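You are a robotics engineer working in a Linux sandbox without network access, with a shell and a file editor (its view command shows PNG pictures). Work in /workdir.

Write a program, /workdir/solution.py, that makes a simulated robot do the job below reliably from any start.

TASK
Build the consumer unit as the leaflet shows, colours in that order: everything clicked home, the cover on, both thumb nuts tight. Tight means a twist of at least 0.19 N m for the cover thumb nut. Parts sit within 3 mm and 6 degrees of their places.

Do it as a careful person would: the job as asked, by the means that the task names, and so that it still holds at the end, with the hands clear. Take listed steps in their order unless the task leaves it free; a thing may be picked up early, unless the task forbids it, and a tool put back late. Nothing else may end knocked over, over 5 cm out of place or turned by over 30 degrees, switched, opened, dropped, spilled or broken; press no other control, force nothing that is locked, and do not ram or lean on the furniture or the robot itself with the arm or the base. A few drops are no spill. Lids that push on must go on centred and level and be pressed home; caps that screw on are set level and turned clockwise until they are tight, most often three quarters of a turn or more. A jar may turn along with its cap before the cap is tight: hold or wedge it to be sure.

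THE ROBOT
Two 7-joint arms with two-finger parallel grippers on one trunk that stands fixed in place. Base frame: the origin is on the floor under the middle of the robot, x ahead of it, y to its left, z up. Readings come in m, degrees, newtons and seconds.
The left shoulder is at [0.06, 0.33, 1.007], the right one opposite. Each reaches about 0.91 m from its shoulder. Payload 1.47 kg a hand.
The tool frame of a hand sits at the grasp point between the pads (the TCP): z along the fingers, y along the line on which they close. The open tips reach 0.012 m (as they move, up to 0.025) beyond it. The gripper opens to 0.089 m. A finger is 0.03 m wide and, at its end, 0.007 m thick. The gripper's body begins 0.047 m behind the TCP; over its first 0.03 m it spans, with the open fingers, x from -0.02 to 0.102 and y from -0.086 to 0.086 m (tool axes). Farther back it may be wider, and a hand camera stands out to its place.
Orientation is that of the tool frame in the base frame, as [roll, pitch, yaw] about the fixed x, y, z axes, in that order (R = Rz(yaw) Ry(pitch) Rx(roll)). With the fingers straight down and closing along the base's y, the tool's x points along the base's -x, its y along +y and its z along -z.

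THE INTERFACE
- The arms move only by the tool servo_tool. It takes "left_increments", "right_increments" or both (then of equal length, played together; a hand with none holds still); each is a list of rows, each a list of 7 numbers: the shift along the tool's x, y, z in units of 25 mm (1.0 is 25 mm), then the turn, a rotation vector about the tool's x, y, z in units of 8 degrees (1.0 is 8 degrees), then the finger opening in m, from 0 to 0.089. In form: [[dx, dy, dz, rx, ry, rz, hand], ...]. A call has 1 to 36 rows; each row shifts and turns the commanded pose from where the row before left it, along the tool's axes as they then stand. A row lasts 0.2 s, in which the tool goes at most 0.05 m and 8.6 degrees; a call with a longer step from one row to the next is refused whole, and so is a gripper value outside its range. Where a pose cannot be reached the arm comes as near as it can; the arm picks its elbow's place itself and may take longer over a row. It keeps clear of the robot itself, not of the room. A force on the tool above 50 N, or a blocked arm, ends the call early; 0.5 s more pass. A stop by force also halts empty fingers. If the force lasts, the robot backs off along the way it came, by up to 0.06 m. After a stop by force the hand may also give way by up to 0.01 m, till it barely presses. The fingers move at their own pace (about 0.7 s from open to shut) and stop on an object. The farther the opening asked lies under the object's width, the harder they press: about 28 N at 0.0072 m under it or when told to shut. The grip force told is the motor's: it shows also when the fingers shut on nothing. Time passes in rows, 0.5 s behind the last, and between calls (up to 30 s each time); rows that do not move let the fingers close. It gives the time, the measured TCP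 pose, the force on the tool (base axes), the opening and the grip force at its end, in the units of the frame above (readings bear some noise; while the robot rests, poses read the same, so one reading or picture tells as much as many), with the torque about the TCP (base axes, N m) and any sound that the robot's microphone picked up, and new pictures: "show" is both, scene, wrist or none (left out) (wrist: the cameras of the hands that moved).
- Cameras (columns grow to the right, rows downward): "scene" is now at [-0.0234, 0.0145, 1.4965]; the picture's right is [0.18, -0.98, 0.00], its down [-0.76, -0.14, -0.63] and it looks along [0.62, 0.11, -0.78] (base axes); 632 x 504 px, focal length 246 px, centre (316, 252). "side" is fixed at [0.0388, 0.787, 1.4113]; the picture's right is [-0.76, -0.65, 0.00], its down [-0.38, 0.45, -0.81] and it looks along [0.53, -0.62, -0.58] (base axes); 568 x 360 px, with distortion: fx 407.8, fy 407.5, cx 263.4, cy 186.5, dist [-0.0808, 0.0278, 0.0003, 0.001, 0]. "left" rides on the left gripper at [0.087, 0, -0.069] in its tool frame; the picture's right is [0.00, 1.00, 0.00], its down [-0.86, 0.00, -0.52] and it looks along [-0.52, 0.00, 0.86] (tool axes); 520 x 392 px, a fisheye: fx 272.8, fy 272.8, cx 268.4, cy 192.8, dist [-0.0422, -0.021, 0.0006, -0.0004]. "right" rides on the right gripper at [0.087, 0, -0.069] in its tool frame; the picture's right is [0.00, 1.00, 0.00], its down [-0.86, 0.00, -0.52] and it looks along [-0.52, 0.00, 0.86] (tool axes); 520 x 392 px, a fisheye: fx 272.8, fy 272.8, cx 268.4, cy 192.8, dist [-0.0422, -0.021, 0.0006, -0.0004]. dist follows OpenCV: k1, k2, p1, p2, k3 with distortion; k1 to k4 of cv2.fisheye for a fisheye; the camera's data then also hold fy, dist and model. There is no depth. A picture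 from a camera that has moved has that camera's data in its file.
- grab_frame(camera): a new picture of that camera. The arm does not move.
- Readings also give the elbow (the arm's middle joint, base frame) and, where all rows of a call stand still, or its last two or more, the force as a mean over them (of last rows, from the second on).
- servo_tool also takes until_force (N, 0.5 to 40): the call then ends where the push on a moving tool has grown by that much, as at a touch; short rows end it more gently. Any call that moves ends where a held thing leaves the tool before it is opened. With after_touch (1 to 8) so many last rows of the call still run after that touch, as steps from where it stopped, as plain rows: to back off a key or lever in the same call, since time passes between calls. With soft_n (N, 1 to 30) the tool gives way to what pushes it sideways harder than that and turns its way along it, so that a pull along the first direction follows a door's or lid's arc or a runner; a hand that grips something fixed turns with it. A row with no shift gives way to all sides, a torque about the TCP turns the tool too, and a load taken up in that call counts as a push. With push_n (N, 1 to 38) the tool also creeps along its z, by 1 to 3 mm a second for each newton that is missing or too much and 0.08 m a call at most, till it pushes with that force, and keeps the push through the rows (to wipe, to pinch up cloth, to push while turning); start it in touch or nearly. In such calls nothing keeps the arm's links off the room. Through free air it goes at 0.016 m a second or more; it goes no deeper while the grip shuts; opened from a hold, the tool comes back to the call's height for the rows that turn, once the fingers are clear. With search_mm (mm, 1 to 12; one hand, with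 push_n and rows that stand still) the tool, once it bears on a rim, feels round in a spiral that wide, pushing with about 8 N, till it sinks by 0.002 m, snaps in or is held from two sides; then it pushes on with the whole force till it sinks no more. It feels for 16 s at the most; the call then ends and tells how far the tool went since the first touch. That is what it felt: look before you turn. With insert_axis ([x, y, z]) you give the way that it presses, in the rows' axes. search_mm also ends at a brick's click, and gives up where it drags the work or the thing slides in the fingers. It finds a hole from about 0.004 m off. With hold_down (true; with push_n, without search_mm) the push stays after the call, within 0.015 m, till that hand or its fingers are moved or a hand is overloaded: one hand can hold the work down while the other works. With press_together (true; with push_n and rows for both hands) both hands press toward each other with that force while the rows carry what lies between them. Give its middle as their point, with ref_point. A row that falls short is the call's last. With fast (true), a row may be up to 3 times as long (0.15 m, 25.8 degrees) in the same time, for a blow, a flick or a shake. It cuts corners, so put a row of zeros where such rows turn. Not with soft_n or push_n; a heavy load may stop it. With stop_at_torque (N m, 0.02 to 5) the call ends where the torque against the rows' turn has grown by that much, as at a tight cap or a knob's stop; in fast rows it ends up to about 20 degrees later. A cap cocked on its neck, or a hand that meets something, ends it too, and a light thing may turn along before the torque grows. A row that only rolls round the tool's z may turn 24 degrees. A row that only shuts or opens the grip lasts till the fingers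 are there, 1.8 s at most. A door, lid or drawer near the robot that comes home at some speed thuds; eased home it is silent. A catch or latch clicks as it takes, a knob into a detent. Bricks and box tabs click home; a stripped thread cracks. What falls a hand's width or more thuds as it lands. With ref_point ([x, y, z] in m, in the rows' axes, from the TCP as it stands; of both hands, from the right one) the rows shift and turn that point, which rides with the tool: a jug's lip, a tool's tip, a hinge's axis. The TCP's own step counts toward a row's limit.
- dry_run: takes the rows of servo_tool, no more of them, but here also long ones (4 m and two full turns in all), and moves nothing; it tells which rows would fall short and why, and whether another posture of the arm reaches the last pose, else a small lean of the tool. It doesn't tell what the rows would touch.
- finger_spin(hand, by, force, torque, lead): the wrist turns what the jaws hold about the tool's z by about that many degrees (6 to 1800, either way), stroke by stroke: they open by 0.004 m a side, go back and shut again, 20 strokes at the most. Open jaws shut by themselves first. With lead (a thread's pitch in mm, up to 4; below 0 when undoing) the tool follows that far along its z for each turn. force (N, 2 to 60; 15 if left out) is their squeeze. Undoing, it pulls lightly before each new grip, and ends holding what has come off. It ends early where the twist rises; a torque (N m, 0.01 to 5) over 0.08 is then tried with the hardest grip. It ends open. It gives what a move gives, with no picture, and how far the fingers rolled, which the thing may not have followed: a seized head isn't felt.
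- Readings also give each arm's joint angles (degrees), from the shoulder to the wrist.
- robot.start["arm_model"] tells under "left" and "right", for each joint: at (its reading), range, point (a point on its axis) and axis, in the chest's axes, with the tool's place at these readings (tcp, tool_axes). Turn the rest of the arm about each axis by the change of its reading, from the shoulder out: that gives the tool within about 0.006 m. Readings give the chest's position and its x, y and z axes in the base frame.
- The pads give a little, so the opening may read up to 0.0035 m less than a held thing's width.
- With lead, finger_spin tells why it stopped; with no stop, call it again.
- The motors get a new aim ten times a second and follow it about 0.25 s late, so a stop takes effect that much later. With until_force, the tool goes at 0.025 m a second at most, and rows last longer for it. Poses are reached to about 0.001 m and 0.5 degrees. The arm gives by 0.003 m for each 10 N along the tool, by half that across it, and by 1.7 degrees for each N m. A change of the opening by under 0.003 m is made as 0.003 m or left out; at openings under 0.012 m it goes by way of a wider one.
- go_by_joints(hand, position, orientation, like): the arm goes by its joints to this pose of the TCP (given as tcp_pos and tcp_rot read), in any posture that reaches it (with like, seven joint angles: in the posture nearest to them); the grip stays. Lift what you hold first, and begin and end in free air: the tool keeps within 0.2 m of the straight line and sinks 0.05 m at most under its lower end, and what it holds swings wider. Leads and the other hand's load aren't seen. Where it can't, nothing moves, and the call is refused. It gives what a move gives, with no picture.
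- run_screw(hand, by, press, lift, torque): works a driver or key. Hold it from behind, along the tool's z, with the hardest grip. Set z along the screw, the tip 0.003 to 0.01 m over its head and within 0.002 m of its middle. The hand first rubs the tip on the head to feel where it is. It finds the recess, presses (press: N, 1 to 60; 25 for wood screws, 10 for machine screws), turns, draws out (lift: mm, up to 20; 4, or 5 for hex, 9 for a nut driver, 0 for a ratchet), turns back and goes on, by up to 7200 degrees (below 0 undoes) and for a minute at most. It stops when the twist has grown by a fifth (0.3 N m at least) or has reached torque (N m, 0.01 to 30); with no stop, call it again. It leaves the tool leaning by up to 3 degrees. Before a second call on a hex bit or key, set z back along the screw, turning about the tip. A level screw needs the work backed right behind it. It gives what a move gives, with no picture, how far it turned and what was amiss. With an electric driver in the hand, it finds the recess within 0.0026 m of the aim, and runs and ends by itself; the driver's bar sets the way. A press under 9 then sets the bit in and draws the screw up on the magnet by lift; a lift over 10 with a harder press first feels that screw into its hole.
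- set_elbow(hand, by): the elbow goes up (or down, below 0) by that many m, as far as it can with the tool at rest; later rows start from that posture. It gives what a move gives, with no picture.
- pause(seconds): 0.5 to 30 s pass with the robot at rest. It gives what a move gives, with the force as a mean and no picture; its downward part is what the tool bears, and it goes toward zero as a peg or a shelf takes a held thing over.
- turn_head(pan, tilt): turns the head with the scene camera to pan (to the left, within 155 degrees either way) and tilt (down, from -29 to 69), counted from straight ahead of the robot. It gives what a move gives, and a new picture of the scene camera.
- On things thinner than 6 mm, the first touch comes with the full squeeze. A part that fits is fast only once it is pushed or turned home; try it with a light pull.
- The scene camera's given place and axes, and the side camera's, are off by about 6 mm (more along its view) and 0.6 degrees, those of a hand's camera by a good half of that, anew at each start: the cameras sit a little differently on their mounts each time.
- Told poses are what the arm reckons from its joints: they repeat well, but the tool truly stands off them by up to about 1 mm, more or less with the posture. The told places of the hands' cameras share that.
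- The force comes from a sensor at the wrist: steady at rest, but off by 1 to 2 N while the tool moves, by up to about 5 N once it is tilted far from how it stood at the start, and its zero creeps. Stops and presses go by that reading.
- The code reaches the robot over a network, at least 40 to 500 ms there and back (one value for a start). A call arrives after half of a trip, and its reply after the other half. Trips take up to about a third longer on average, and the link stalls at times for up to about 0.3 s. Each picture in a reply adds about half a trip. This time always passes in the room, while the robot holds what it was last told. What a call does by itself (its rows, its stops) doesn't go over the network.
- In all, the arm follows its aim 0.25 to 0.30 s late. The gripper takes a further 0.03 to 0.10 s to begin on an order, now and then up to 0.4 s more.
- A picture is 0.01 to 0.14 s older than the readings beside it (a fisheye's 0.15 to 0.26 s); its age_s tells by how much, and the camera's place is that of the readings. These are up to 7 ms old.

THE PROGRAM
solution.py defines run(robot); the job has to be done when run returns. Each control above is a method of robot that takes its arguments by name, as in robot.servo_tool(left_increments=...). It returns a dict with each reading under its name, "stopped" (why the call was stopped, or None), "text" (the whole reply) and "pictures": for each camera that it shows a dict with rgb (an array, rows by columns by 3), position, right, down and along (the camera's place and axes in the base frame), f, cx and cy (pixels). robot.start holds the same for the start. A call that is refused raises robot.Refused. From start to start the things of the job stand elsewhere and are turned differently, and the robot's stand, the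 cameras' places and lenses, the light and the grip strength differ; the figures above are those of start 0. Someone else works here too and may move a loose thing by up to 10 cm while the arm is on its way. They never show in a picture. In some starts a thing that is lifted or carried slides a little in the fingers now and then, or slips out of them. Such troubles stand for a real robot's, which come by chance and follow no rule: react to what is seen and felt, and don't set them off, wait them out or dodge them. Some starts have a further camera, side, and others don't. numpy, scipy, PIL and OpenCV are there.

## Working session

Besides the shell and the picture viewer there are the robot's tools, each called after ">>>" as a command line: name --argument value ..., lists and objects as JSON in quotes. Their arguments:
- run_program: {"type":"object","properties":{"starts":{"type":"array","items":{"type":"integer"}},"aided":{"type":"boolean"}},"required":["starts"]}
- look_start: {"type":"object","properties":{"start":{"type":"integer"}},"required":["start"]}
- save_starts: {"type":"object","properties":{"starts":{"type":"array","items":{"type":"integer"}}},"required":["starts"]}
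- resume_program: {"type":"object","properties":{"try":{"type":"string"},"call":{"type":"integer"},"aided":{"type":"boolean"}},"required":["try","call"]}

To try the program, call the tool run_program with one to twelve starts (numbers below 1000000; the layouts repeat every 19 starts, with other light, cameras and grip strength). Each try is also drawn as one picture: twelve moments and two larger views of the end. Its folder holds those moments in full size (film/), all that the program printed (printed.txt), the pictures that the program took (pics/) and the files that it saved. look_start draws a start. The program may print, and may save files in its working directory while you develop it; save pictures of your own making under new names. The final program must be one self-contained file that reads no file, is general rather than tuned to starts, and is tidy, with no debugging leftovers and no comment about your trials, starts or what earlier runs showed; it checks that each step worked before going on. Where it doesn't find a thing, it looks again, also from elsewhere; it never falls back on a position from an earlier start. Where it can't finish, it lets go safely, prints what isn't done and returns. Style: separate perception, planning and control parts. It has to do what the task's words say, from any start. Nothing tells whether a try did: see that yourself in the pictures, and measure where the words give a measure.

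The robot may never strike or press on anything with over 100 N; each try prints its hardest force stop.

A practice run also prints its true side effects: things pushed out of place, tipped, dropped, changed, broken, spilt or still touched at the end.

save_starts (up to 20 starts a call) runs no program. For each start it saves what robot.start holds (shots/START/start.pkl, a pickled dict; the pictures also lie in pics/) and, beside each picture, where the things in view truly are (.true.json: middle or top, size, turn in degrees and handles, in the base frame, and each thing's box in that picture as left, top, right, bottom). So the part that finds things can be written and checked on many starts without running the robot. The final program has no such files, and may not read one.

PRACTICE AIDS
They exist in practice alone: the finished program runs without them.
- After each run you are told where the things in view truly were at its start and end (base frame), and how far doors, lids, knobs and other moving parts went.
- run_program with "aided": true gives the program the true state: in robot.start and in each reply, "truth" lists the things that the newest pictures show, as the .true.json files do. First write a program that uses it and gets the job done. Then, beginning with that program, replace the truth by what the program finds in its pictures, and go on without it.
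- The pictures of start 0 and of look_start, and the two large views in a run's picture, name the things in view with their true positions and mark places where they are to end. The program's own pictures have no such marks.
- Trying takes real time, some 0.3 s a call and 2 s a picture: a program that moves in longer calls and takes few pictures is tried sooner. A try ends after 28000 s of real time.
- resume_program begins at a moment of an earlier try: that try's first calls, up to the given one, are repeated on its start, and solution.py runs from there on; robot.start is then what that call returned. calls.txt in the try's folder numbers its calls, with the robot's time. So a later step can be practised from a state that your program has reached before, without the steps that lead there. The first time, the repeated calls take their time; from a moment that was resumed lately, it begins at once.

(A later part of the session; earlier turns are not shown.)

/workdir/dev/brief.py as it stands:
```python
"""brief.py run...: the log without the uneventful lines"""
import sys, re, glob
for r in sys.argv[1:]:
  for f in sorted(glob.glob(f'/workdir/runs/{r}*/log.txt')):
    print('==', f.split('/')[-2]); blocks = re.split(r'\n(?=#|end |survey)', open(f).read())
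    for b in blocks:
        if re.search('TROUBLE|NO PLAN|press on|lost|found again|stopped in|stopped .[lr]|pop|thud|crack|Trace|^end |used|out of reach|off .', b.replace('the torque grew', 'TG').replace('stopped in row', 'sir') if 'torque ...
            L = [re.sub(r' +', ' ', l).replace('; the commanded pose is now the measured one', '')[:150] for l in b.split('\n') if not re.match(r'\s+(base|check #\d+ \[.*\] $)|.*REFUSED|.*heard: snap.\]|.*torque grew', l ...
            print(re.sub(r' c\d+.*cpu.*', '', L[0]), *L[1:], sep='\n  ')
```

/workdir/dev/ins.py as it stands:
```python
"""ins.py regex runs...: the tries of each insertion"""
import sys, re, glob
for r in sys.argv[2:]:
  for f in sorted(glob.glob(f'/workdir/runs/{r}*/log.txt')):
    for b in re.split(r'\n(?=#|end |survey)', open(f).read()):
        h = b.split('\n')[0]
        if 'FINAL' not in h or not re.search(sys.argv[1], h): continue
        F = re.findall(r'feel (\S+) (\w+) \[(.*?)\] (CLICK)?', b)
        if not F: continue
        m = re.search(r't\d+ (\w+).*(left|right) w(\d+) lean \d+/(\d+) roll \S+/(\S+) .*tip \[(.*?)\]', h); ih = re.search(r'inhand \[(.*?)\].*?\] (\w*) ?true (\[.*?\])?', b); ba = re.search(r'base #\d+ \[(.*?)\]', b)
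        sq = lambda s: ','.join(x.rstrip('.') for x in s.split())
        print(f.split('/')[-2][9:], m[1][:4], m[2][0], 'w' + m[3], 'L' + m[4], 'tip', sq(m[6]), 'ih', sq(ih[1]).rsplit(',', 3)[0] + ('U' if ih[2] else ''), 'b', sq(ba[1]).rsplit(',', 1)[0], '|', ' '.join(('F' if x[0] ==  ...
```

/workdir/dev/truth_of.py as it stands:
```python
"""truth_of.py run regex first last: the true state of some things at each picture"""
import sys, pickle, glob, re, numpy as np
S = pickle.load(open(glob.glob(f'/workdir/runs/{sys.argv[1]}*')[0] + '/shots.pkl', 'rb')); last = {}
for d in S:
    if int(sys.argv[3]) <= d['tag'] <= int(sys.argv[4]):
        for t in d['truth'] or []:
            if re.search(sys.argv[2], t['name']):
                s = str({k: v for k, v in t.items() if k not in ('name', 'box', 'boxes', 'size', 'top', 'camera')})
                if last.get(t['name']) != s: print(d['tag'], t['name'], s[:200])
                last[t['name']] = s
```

View /workdir/v/a.png

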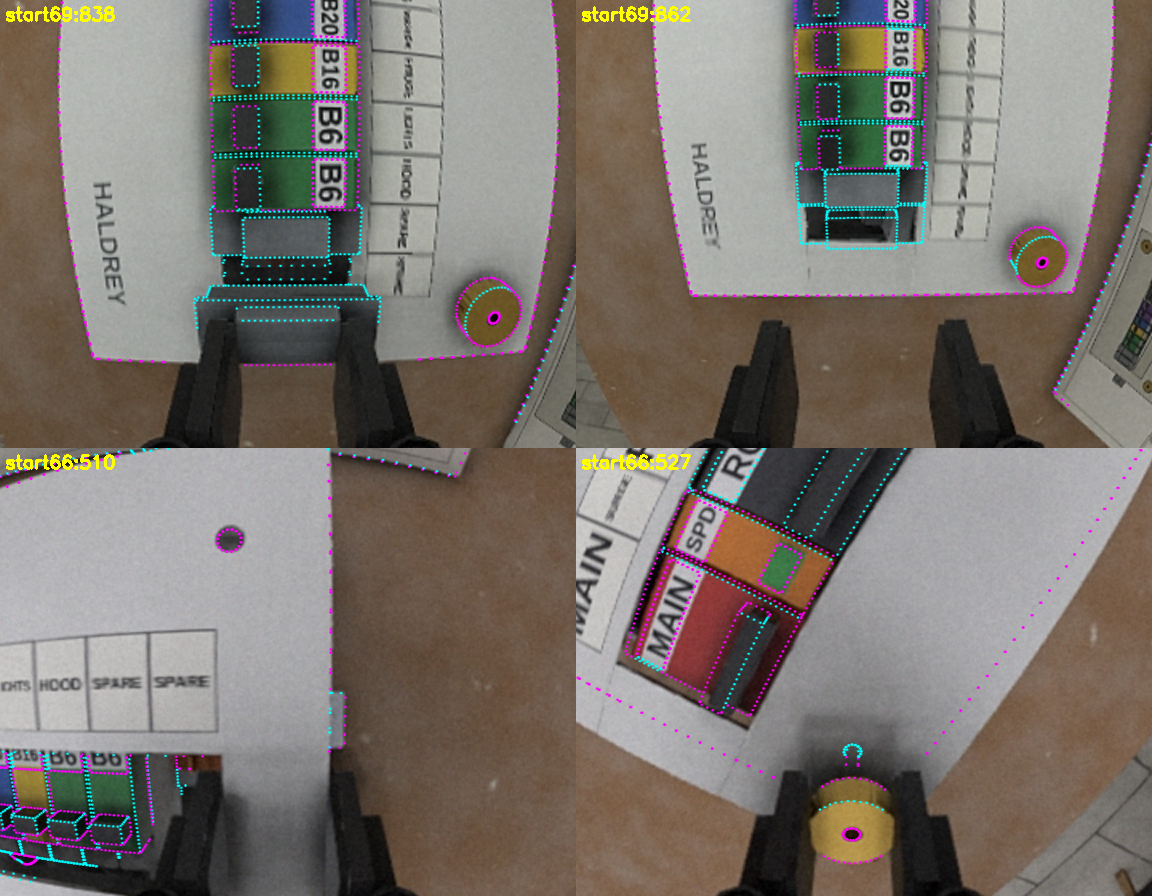

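```bash
cd /workdir && python dev/brief.py 027_start62 027_start64 027_start65 027_start67 027_start68 027_start70 | grep -v "feel\|inhand\|fallen\|heard: snap'\]" | cut -c1-150 | awk '/^#/{h=$0; next} {if (h) print substr(h,1,95); h=""; print}' | head -120
```

```text
== 027_start62
#193 t441 surge module r2 [ 724. -483.] right w45 lean 60/30 roll -125/-105 FINAL tip [ 9.2 0. 
   #210 servo_tool ['heard: pop, snap']
   press on surge module
   pressed left lean 0 False
   press on main switch
   pressed left lean 0 True
#345 t806 green breaker r0 [ 459. -161.] right w45 lean 0/0 roll 44/60 FINAL tip [12.4 0. 50. ]
   #360 servo_tool ['heard: snap', 'stopped in row 23 (right hand): the force on the tool passed its limit at 50 N (the readings are from after the st
#518 t1173 thumb nut r0 [438. 105.] right w24 lean 10/10 roll -61/7 FINAL tip [-1.5 0. 5.1]
   picked gap 25.0
   tighten False stroke 1 angle -45 gap 25.0 0.06
   tighten True stroke 25 angle 6 gap 23.0 0.16 0.21 0.24 0.22 0.22 0.38
   force/gap 2/20 4/20 4/20 4/20 4/20 4/20 3/20 5/16 2/16 3/16 4/0 2/0 2/0 2/0 1/0 3/0 2/0 1/0 3/0 3/0 3/0 3/0 3/0 3/0 2/0 t1466
#643 t1467 blanking plate r0 [ 679. -268.] right w28 lean 0/0 roll -66/61 FINAL tip [-8.7 0. 11
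end #679 t1540 cpu 102 loose []
  
== 027_start64
#210 t413 main switch r0 [630. 220.] left w45 lean 0/0 roll -94/-67 FINAL tip [ 0. 0. 50.]
   #219 servo_tool ['stopped in row 5 (left hand): the held thing left the tool']
   TROUBLE in install stopped in row 5 (left hand): the held thing left the tool
   found again #236 main switch [629.8 218.5] -> [631.5 220.1 778.5] 0 flat [-0.5 -0.1 -0.5] 0
#324 t663 purple breaker r0 [ 598. -299.] right w45 lean 0/0 roll 99/61 FINAL tip [12.4 0. 50. 
   #334 servo_tool ['stopped in row 5 (right hand): the held thing left the tool']
   TROUBLE in install stopped in row 5 (right hand): the held thing left the tool
   found again #351 purple breaker [ 597.1 -299. ] -> [ 596.8 -298.5 778.5] 0 flat [ 0.2 -0.5 -0.5] 0
#418 t863 green breaker r0 [ 572. -233.] right w45 lean 0/0 roll 75/67 FINAL tip [12.4 0. 50. ]
   #426 servo_tool ['stopped in row 2 (right hand): the held thing left the tool']
   TROUBLE in install stopped in row 2 (right hand): the held thing left the tool
   found again #443 green breaker [ 571.1 -232.4] -> [ 571.4 -233.1 778.5] 0 flat [-0.4 0.1 -0.5] 0
#475 t992 cover r0 [775. 353.] left w28 lean 20/20 roll -127/53 FINAL tip [131.2 -8.8 31.1]
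   #540 servo_tool ['heard: pop']
   TROUBLE in lower_over the part does not go down to its place
   #564 servo_tool ['heard: thud', 'stopped in row 5 (left hand): the held thing left the tool']
   TROUBLE in put_down stopped in row 5 (left hand): the held thing left the tool
   found again #581 cover [774.4 353.6] -> [768.6 383.1 761. ] 0 flat [ 0.4 -0.1 -0. ] 0
#581 t1177 cover r0 [769. 383.] left w28 lean 20/20 roll 51/-127 FINAL tip [131.2 -8.8 31.1]
   press on purple breaker
   pressed left lean 0 False
   press on purple breaker
   pressed left lean 0 False
   press on blue breaker
   pressed left lean 0 False
   press on yellow breaker
   pressed right lean 0 False
   press on earth leakage module
   pressed right lean 0 False
#637 t1309 thumb nut r0 [ 444. -115.] left w24 lean 0/0 roll 49/-51 FINAL tip [0. 0. 4.5]
   picked gap 24.8
   #647 servo_tool ['stopped in row 4 (left hand): the held thing left the tool']
   TROUBLE in install stopped in row 4 (left hand): the held thing left the tool
   found again #665 thumb nut [ 444.3 -116.3] -> [442.1 -77.1 746.9] 2 flat [ 33.9 328.1 0.1] 0
#816 t1721 thumb nut r0 [ 480. -270.] right w24 lean 0/0 roll 52/-2 FINAL tip [-4.1 0. 4.5]
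   picked gap 23.2
   tighten False stroke 24 angle -45 gap 23.2 0.09 0.09 0.14
   tighten True stroke 25 angle 25 gap 23.2 0.21 0.24 0.20 0.29 0.31
   force/gap 4/2 6/2 4/2 3/2 4/2 6/2 4/2 4/2 4/2 4/2 5/2 6/2 5/2 4/2 5/2 4/2 4/2 4/2 6/2 4/2 6/2 4/2 5/2 1/2 0/2 t2013
#954 t2045 blanking plate r0 [ 748. -367.] right w28 lean 0/0 roll -67/71 FINAL tip [-8.7 0. 11
end #973 t2082 cpu 221 loose []
  
== 027_start65
#128 t260 neutral bar r0 [540. 260.] left w14 lean 0/0 roll -37/-68 FINAL tip [0. 0. 8.]
   check #132 lost ['neutral bar']
   found again #148 neutral bar [540. 260.] -> [542.8 198.8 752.6] 0 flat [-0.8 0.2 -0.6] 0
#148 t300 neutral bar r0 [543. 199.] left w80 lean 0/0 roll 57/23 FINAL tip [ 0. -4.4 8. ]
   #178 servo_tool ['left hand out of reach, approached as far as the arm can: row 2 (row 2: the arm is stretched; short by 0.004 m and 0.0 degrees)']
   TROUBLE in click_home left hand out of reach, approached as far as the arm can: row 2 (row 2: the arm is stretched; short by 0.004 m and 0.0 degree
   found again #201 neutral bar [542.8 198.8] -> [543.1 198.4 752.6] 0 flat [-0.1 -0.4 -0.6] 0
#737 t1558 blanking plate r0 [ 451. -373.] right w28 lean 0/0 roll -28/-109 FINAL tip [-8.7 0. 
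   TROUBLE in click_home the part does not go into its seat
   found again #803 blanking plate [ 451.2 -373.2] -> [ 451.3 -373. 749.8] 0 flat [-1.3 -0. 0.2] 0
#803 t1660 blanking plate r0 [ 451. -373.] right w28 lean 0/0 roll 152/71 FINAL tip [-8.7 0. 11
end #822 t1704 cpu 162 loose []
  
== 027_start67
#79 t183 neutral bar r1 [504. 91.] left w24 lean 0/0 roll 28/-44 -> [477. 93.] tip [-0. -4. 12.
   TROUBLE in pick_up the fingers did not close on the part
   found again #110 neutral bar [504.1 90.1] -> [488.8 9.4 747. ] 1 flat [ 0.2 0.6 -0. ] 90
#138 t304 neutral bar r0 [465. 0.] left w14 lean 0/0 roll -51/-68 FINAL tip [0. 0. 8.]
   press on neutral bar
   pressed left lean 0 True
#243 t506 surge module r2 [ 693. -526.] right w45 lean 60/30 roll -1/-94 FINAL tip [ 9.2 0. 51.
   #263 servo_tool ['heard: pop, snap']
   press on surge module
   pressed left lean 1 False
   press on main switch
   pressed left lean 0 False
#412 t879 cover r0 [590. 382.] left w28 lean 20/20 roll -9/-128 FINAL tip [131.2 -7.9 28.7]
   picked gap 27.1
#430 t912 thumb nut r0 [543. 161.] left w24 lean 0/0 roll -71/-51 FINAL tip [0. 0. 4.5]
   tighten False stroke 24 angle -44 gap 23.1 
   tighten True stroke 25 angle 16 gap 23.1 0.17 0.22 0.23 0.30 0.32
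   force/gap 4/1 4/1 3/1 3/1 2/1 2/1 2/1 4/1 3/1 4/1 3/1 4/1 3/1 4/1 3/1 3/1 3/1 3/1 3/1 4/1 4/1 4/1 4/1 3/1 2/1 t1177
#673 t1443 blanking plate r0 [ 480. -349.] right w28 lean 0/0 roll -40/69 FINAL tip [-8.7 0. 11
   #683 go_by_joints ['stopped (right hand): the held thing left the tool']
   TROUBLE in swing stopped (right hand): the held thing left the tool
   swing #695 off [ 6. 2. 0. 133. 0. 45. 122.] [ 19. 2. -13. 133. 1. 45. 122.] [0.9 0.3]
   found again #702 blanking plate [ 597.8 -213.1] -> [ 505.4 -262. 749.8] 2 flat [ 227.6 -120. 0.2] 0
#749 t1593 blanking plate r0 [ 505. -270.] right w28 lean 0/0 roll 83/71 FINAL tip [-8.7 0. 11.
end #767 t1627 cpu 138 loose []
  
== 027_start68
#120 t266 neutral bar r0 [515. 90.] left w80 lean 10/10 roll 38/24 FINAL tip [-0. 7.3 8.2]
   press on neutral bar
   pressed left lean 10 True
#162 t356 earth bar r0 [515. -90.] right w80 lean 10/10 roll -39/-26 FINAL tip [-0. 14.3 6.9]
   press on earth bar
   pressed right lean 20 True
#699 t1562 blanking plate r0 [ 720. -455.] right w28 lean 0/0 roll -80/72 FINAL tip [-8.7 0. 11
end #717 t1600 cpu 105 loose []
  
== 027_start70
#124 t253 earth bar r1 [496. 224.] left w24 lean 0/0 roll 109/42 -> [494. 346.] tip [-0. -4. 12
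   TROUBLE in pick_up the fingers did not close on the part
   found again #150 earth bar [497.9 223.1] -> [469.8 319.8 747. ] 1 flat [ 0.2 0.2 -0. ] 90
#363 t762 yellow breaker r0 [ 595. -168.] right w45 lean 10/10 roll 83/60 FINAL tip [12. 0. 49.
   #379 servo_tool ['heard: snap', 'stopped in row 17 (right hand): the force on the tool passed its limit at 50 N (the readings are from after the st
#429 t897 cover r0 [630. 540.] left w28 lean 0/0 roll -117/30 FINAL tip [131.2 -10. 25.8]
   picked gap 27.1
   #438 servo_tool ['stopped in row 5 (left hand): the held thing left the tool']
```

```bash
cd /workdir && python dev/ins.py 'breaker|surge' 027 | sed 's/ w45//; s/tip [^ ]* //' | awk -F'|' '{n=split($2,a," "); if (n>2 || $0 ~ /POP/) print; else ok++} END {print ok, "at the first push"}' | cut -c1-170; grep -h "heard" runs/027*/log.txt | sed 's/.*servo_tool//; s/.*go_by_joints//' | sort | uniq -c
```

```text
62 surg r L30 ih -3.9,0.2,-1.1U b -1,-0 | 0.5,0.1,4.6 F-4.4,0.6,-1.2* 1.5,0.7,-0 F4.8,1.8,-0.7 0.5,0.9,0.3 POP
64 yell r L0 ih -0.9,-0.5,-1.1 b -0.4,-0.3 | -0.3,0.6,7.3 -0.1,0.6,-0.3* F-0.1,0.7,-0.4* 
66 surg r L30 ih 0.2,0.1,-1.8 b 0.1,-0.8 | 0.3,-0.9,3.8 F-3.1,0.1,-2* 0.9,0.4,-0.2 F-0.3,0.3,-0.2 0.2,1.1,0.9 POP
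66 purp l L0 ih 0.3,0.2,-0.6 b 0.1,-0.3 | 0.4,-0.6,7 1,-0.3,-0.2* F2.1,-0.2,-0.4* 0.5,0.2,-0.3 F0.2,0.5,-0 POP
67 surg r L30 ih -0.4,0,-2.2U b -0.7,0.2 | 0.1,0.3,4.2 F-5.4,0.6,-2.2* 1.3,0.3,0.3 F5.9,1.7,-0.3 0.4,0.7,0.3 POP
67 blue r L0 ih 0,-0.1,-0.9 b -0.2,0.1 | -0.3,0.4,7 -0.2,0.5,2.8 F-0.1,0.4,-0.8* 
68 blue r L0 ih 0.4,-0.4,-0.6 b -0.2,-0.3 | 0.2,-0.2,6.5 -0.6,0,3.1 F0.1,0,-1.6* 
69 purp l L10 ih -0.1,0.2,-0.3 b 0.4,0.3 | 0.4,-0.3,6.6 0.2,-0.1,3.7 F-0,-0.3,-0.6* 
70 blue r L10 ih 0.2,0.1,0.7 b -1.8,-1.8 | -0.2,0.2,6.9 -0.5,0.8,-0.5* F-0.6,0.9,-0.5* 
70 yell r L10 ih -0.8,-0.1,1.3 b -0.6,0.2 | 0.4,0.2,7.1 0,0.5,-0.2* F0.2,0.7,-0.4* 
46 at the first push
      2  ['heard: pop']
      3  ['heard: pop, snap']
      1  ['heard: snap', 'stopped in row 17 (right hand): the force on the tool passed its limit at 50 N (the readings are from after the stop); the commanded pose is now the m']
      1  ['heard: snap', 'stopped in row 23 (right hand): the force on the tool passed its limit at 50 N (the readings are from after the stop); the commanded pose is now the m']
    117  ['heard: snap']
      1  ['heard: snap, snap']
      1  ['heard: thud', 'stopped in row 5 (left hand): the held thing left the tool; the commanded pose is now the measured one']
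```

```bash
cd /workdir && for s in 62 66 67; do grep -A18 "surge module r2.*FINAL" runs/027_start$s/log.txt | grep -v "check\|^#.*earth" | cut -c1-110; python dev/truth_of.py 027_start$s 'main|surge' 200 1100 | awk '$0 ~ /0.79|0.78[89]/' | cut -c1-120 | awk '{k=$0; $1=""; if ($0!=p[$2]) print k; p[$2]=$0}' | head -12; done; grep -B1 -A16 "heard: pop'" runs/027_start66/log.txt | cut -c1-110 | head -30
```

```text
#193 t441 surge module r2 [ 724. -483.] right w45 lean 60/30 roll -125/-105 FINAL tip [ 9.2  0.  51.1] c11.3 c
   inhand [-3.9  0.2 -1.1 -0.3  5.9  0.1] [  1. 268.] used true [ 0.3  0.8 -0.7] 4
   base #205 [-1.  -0.   0.1] [645.1  85.3]
     feel 14 True [0.5 0.1 4.6]  gap 44.9
      #210 servo_tool ['heard: pop, snap']
     feel 39.0 False [-4.4  0.6 -1.2] CLICK gap 44.9
   press on surge module
     feel 10 True [ 1.5  0.7 -0. ]  gap 0.0
     feel 39.0 True [ 4.8  1.8 -0.7]  gap 0.0
   pressed left lean 0 False
   press on main switch
     feel 10 True [0.5 0.9 0.3]  gap 0.0
      #225 servo_tool ['heard: snap']
     feel 39.0 True [ 0.2  0.2 -0.9] CLICK gap 0.0
   pressed left lean 0 True
205 main switch module {'centre': [0.633, 0.184, 0.793], 'yaw': -90.0, 'tilt': 0, 'foot_top_z': [0.754, 0.831]}
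231 surge module {'centre': [0.633, 0.156, 0.789], 'yaw': -90.0, 'tilt': 1, 'foot_top_z': [0.754, 0.823]}
266 surge module {'centre': [0.633, 0.157, 0.789], 'yaw': -90.0, 'tilt': 1, 'foot_top_z': [0.754, 0.823]}
#234 t472 surge module r2 [ 599. -433.] right w45 lean 60/30 roll 7/-102 FINAL tip [ 9.2  0.  51.1] c11.3 cpu4
      #246 go_by_joints REFUSED it found no way there; nothing moved
   inhand [ 0.2  0.1 -1.8 -0.1  1.1  0.2] [  0.9 228. ]  true [ 0.1 -0.1  0.8] 1
   base #249 [ 0.1 -0.8  0. ] [694.9  35.4]
     feel 14 True [ 0.3 -0.9  3.8]  gap 45.2
      #254 servo_tool ['heard: pop, snap']
     feel 39.0 False [-3.1  0.1 -2. ] CLICK gap 44.8
   press on surge module
     feel 10 True [ 0.9  0.4 -0.2]  gap 0.0
     feel 39.0 True [-0.3  0.3 -0.2]  gap 0.0
   pressed left lean 0 False
   press on main switch
     feel 10 True [0.2 1.1 0.9]  gap 0.0
     feel 39.0 False [0.2 4.2 0.8]  gap 0.0
   pressed left lean 1 False
226 main switch module {'centre': [0.683, 0.134, 0.793], 'yaw': -90.0, 'tilt': 0, 'foot_top_z': [0.754, 0.831]}
277 main switch module {'centre': [0.683, 0.134, 0.794], 'yaw': -90.0, 'tilt': 0, 'foot_top_z': [0.755, 0.832]}
277 surge module {'centre': [0.683, 0.107, 0.789], 'yaw': -89.0, 'tilt': 1, 'foot_top_z': [0.754, 0.823]}
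324 surge module {'centre': [0.683, 0.107, 0.789], 'yaw': -90.0, 'tilt': 1, 'foot_top_z': [0.754, 0.823]}
521 main switch module {'centre': [0.683, 0.134, 0.794], 'yaw': -90.0, 'tilt': 1, 'foot_top_z': [0.754, 0.833]}
539 main switch module {'centre': [0.682, 0.134, 0.794], 'yaw': -90.0, 'tilt': 2, 'foot_top_z': [0.754, 0.834]}
933 main switch module {'centre': [0.682, 0.134, 0.794], 'yaw': -90.0, 'tilt': 2, 'foot_top_z': [0.754, 0.835]}
969 main switch module {'centre': [0.682, 0.134, 0.794], 'yaw': -90.0, 'tilt': 3, 'foot_top_z': [0.754, 0.835]}
#243 t506 surge module r2 [ 693. -526.] right w45 lean 60/30 roll -1/-94 FINAL tip [ 9.2  0.  51.1] c10.8 cpu4
      #255 go_by_joints REFUSED it found no way there; nothing moved
   inhand [-0.4  0.  -2.2  0.   0.6 -0.1] [  1. 249.] used true [-0.2 -0.1 -1.5] 0
   base #258 [-0.7  0.2  0. ] [644.9 -14.2]
     feel 14 True [0.1 0.3 4.2]  gap 44.9
      #263 servo_tool ['heard: pop, snap']
     feel 39.0 False [-5.4  0.6 -2.2] CLICK gap 45.2
   press on surge module
     feel 10 True [1.3 0.3 0.3]  gap 0.0
     feel 39.0 True [ 5.9  1.7 -0.3]  gap 0.0
   pressed left lean 1 False
   press on main switch
     feel 10 True [0.4 0.7 0.3]  gap 0.0
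     feel 39.0 True [0.8 5.5 1. ]  gap 0.0
   pressed left lean 0 False
      #290 go_by_joints REFUSED it found no way there; nothing moved
234 main switch module {'centre': [0.633, 0.084, 0.793], 'yaw': -90.0, 'tilt': 0, 'foot_top_z': [0.754, 0.831]}
285 main switch module {'centre': [0.633, 0.084, 0.794], 'yaw': -89.0, 'tilt': 0, 'foot_top_z': [0.755, 0.832]}
285 surge module {'centre': [0.633, 0.056, 0.789], 'yaw': -90.0, 'tilt': 1, 'foot_top_z': [0.754, 0.823]}
316 surge module {'centre': [0.633, 0.057, 0.789], 'yaw': -90.0, 'tilt': 1, 'foot_top_z': [0.754, 0.823]}
436 main switch module {'centre': [0.634, 0.084, 0.794], 'yaw': -90.0, 'tilt': 3, 'foot_top_z': [0.754, 0.835]}
436 surge module {'centre': [0.633, 0.056, 0.789], 'yaw': -90.0, 'tilt': 1, 'foot_top_z': [0.754, 0.823]}
558 main switch module {'centre': [0.633, 0.084, 0.794], 'yaw': -90.0, 'tilt': 0, 'foot_top_z': [0.755, 0.832]}
   base #344 [ 0.1 -0.3  0. ] [695.6  35.2]
      #349 servo_tool ['heard: pop']
     feel 14 True [ 0.4 -0.6  7. ]  gap 44.8
      #351 servo_tool ['heard: snap, snap']
     feel 23.8 True [ 1.  -0.3 -0.2] CLICK gap 44.8
     feel 39.0 True [ 2.1 -0.2 -0.4] CLICK gap 44.8
   press on purple breaker
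     feel 10 True [ 0.5  0.2 -0.3]  gap 0.0
     feel 39.0 True [ 0.2  0.5 -0. ]  gap 0.0
   pressed left lean 1 False
   press on earth leakage module
     feel 10 True [-0.3  0.2 -0.4]  gap 0.0
     feel 39.0 True [-0.4  0.5 -0.4]  gap 0.0
   pressed left lean 0 False
   press on surge module
     feel 10 True [ 0.2 -0.1 -0.1]  gap 0.0
     feel 39.0 True [ 0.2  0.7 -0.1]  gap 0.0
   pressed left lean 0 False
```

```bash
cd /workdir && grep -A62 "^#475 t992 cover" runs/027_start64/log.txt | cut -c1-130; python dev/ins.py 'cover' 027 | cut -c1-150
```

```text
#475 t992 cover r0 [775. 353.] left w28 lean 20/20 roll -127/53 FINAL tip [131.2  -8.8  31.1] c9.0 cpu0.9
   check #481 [ 0.2 -0.   0.   0.   0.  -0. ] 
   inhand [-2.2  0.1  2.4  1.2  2.5 -0.1] [ 0.9 79. ] used true [ 1.5 -0.1 -3.9] 1
   base #490 [ 1.   1.1 -0. ] [645.3 -15.1]
     feel 6 True [-0.1  0.1  5. ] CLICK gap 27.6
     feel 6 True [ 0.1 -0.7  4.7] CLICK gap 27.6
     feel 6 True [ 0.3 -1.   5. ] CLICK gap 27.6
     feel 6 True [-0.6 -0.  18.1] CLICK gap 27.6
     feel 6 True [-0.5 -0.3  3.8] CLICK gap 27.6
     feel 6 True [0.6 0.8 3.5] CLICK gap 27.6
     feel 6 True [-0.3  0.3  3.3] CLICK gap 27.6
     feel 6 True [ 0.5 -1.3 18.1] CLICK gap 27.6
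     feel 6 True [ 1.7 -1.3  3.6] CLICK gap 27.6
     feel 6 True [ 1.9 -0.2  4.3] CLICK gap 27.6
      #540 servo_tool ['heard: pop']
     feel 6 True [ 1.9  0.1 14.1]  gap 28.1
      #543 servo_tool ['heard: snap']
     feel 6 True [1.6 0.2 8.2] CLICK gap 27.6
     feel 6 True [-0.4  0.4 19.2] CLICK gap 27.6
     feel 6 True [-0.4 -0.3  6. ] CLICK gap 27.6
     feel 6 True [-0.3 -1.5  5. ] CLICK gap 27.6
   TROUBLE in lower_over the part does not go down to its place
      #564 servo_tool ['heard: thud', 'stopped in row 5 (left hand): the held thing left the tool; the commanded pose is now the m
   TROUBLE in put_down stopped in row 5 (left hand): the held thing left the tool; the commanded pose is now the measured one
     fallen #573 1.01 [768.8 383.2 761.3] [0.0, -0.0, 1.0]
     fallen #581 1.09 [768.6 383.1 760.8] [0.0, 0.0, 1.0]
   found again #581 cover [774.4 353.6] -> [768.6 383.1 761. ] 0 flat [ 0.4 -0.1 -0. ] 0
#581 t1177 cover r0 [769. 383.] left w28 lean 20/20 roll 51/-127 FINAL tip [131.2  -8.8  31.1] c9.0 cpu0.5
   check #584 [-0.5  0.1  0.  -0.  -0.  -0. ] 
      #589 go_by_joints REFUSED it found no way there; nothing moved
      #590 go_by_joints REFUSED it found no way there; nothing moved
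      #593 go_by_joints REFUSED it found no way there; nothing moved
   inhand [ 0.4 -1.3 -0.9 -1.8 -0.1  0.1] [ 1. 73.] used true [ 1.3 -0.5 -4.5] 2
   base #597 [0. 0. 0.] [645.3 -15.1]
     feel 6 True [ 0.5  0.4 -0.3] CLICK gap 27.6
   press on purple breaker
     feel 10 True [-0.3  0.3 -0.9]  gap 0.0
     feel 39.0 True [ 0.3  0.3 -0.6]  gap 0.0
   pressed left lean 0 False
   press on purple breaker
     feel 10 True [-0.3 -0.1 -0.9]  gap 0.0
     feel 39.0 True [ 0.3  0.1 -0.5]  gap 0.0
   pressed left lean 0 False
   press on blue breaker
     feel 10 True [-0.9 -0.1 -0.7]  gap 0.0
     feel 39.0 True [ 0.1 -0.1 -0.4]  gap 0.0
   pressed left lean 0 False
   press on yellow breaker
     feel 10 True [-0.5 -0.  -0. ]  gap 0.0
     feel 39.0 True [-0.4  0.4 -0. ]  gap 0.0
   pressed right lean 0 False
   press on earth leakage module
     feel 10 True [ 0.2 -0.1  0.2]  gap 0.0
     feel 39.0 True [0.1 0.  0.2]  gap 0.0
   pressed right lean 0 False
#637 t1309 thumb nut r0 [ 444. -115.] left w24 lean 0/0 roll 49/-51 FINAL tip [0.  0.  4.5] c3.8 cpu3.7
   check #643 [-0.2 -0.2  0.   0.   0.  -0. ] 
   picked gap 24.8
      #647 servo_tool ['stopped in row 4 (left hand): the held thing left the tool; the commanded pose is now the measured one']
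   TROUBLE in install stopped in row 4 (left hand): the held thing left the tool; the commanded pose is now the measured one
     fallen #657 0.37 [442.3 -77.3 746.6] [-0.0, 0.0, -1.0]
     fallen #665 0.48 [442.1 -77.1 745.9] [-0.0, 0.0, -1.0]
   found again #665 thumb nut [ 444.3 -116.3] -> [442.1 -77.1 746.9] 2 flat [ 33.9 328.1   0.1] 0
62 cove l w28 L0 tip 131.2,-13.8,25.8 ih 0.1,-0,0.1 b 0.3,1.1 | 0.5,-0.1,14.5* 0.1,-0.9,-0.1* 
64 cove l w28 L20 tip 131.2,-8.8,31.1 ih -2.2,0.1,2.4U b 1,1.1 | -0.1,0.1,5* 0.1,-0.7,4.7* 0.3,-1,5* -0.6,-0,18.1* -0.5,-0.3,3.8* POP
64 cove l w28 L20 tip 131.2,-8.8,31.1 ih 0.4,-1.3,-0.9U b 0,0 | 0.5,0.4,-0.3* -0.3,0.3,-0.9 F0.3,0.3,-0.6 -0.3,-0.1,-0.9 F0.3,0.1,-0.5 
65 cove l w28 L20 tip 131.2,-7.9,28.7 ih -0.7,-0.1,1 b 0.6,0.9 | 0.4,-0.6,0.3* 
66 cove l w28 L20 tip 131.2,-8.8,31.1 ih -1,0.2,0.7 b -0.1,0.8 | -0.4,-0.6,2.7* 
67 cove l w28 L20 tip 131.2,-7.9,28.7 ih -0.8,-1.3,-0.9U b 0.3,-0.3 | -0.9,0.3,2.5 
68 cove r w28 L0 tip 131.2,-10,25.8 ih -0.1,-0.1,-0.4 b 0.7,0.4 | 0.3,0.4,-0* 
69 cove l w28 L20 tip 131.2,-8.8,31.1 ih -0.4,1.3,-7U b 0.3,0.3 | 0.5,0.2,-2* 
70 cove l w28 L0 tip 131.2,-10,25.8 ih -1.3,-0.9,-6.2U b -0.1,-0.1 | -0.3,-0.4,-3.1* 
```

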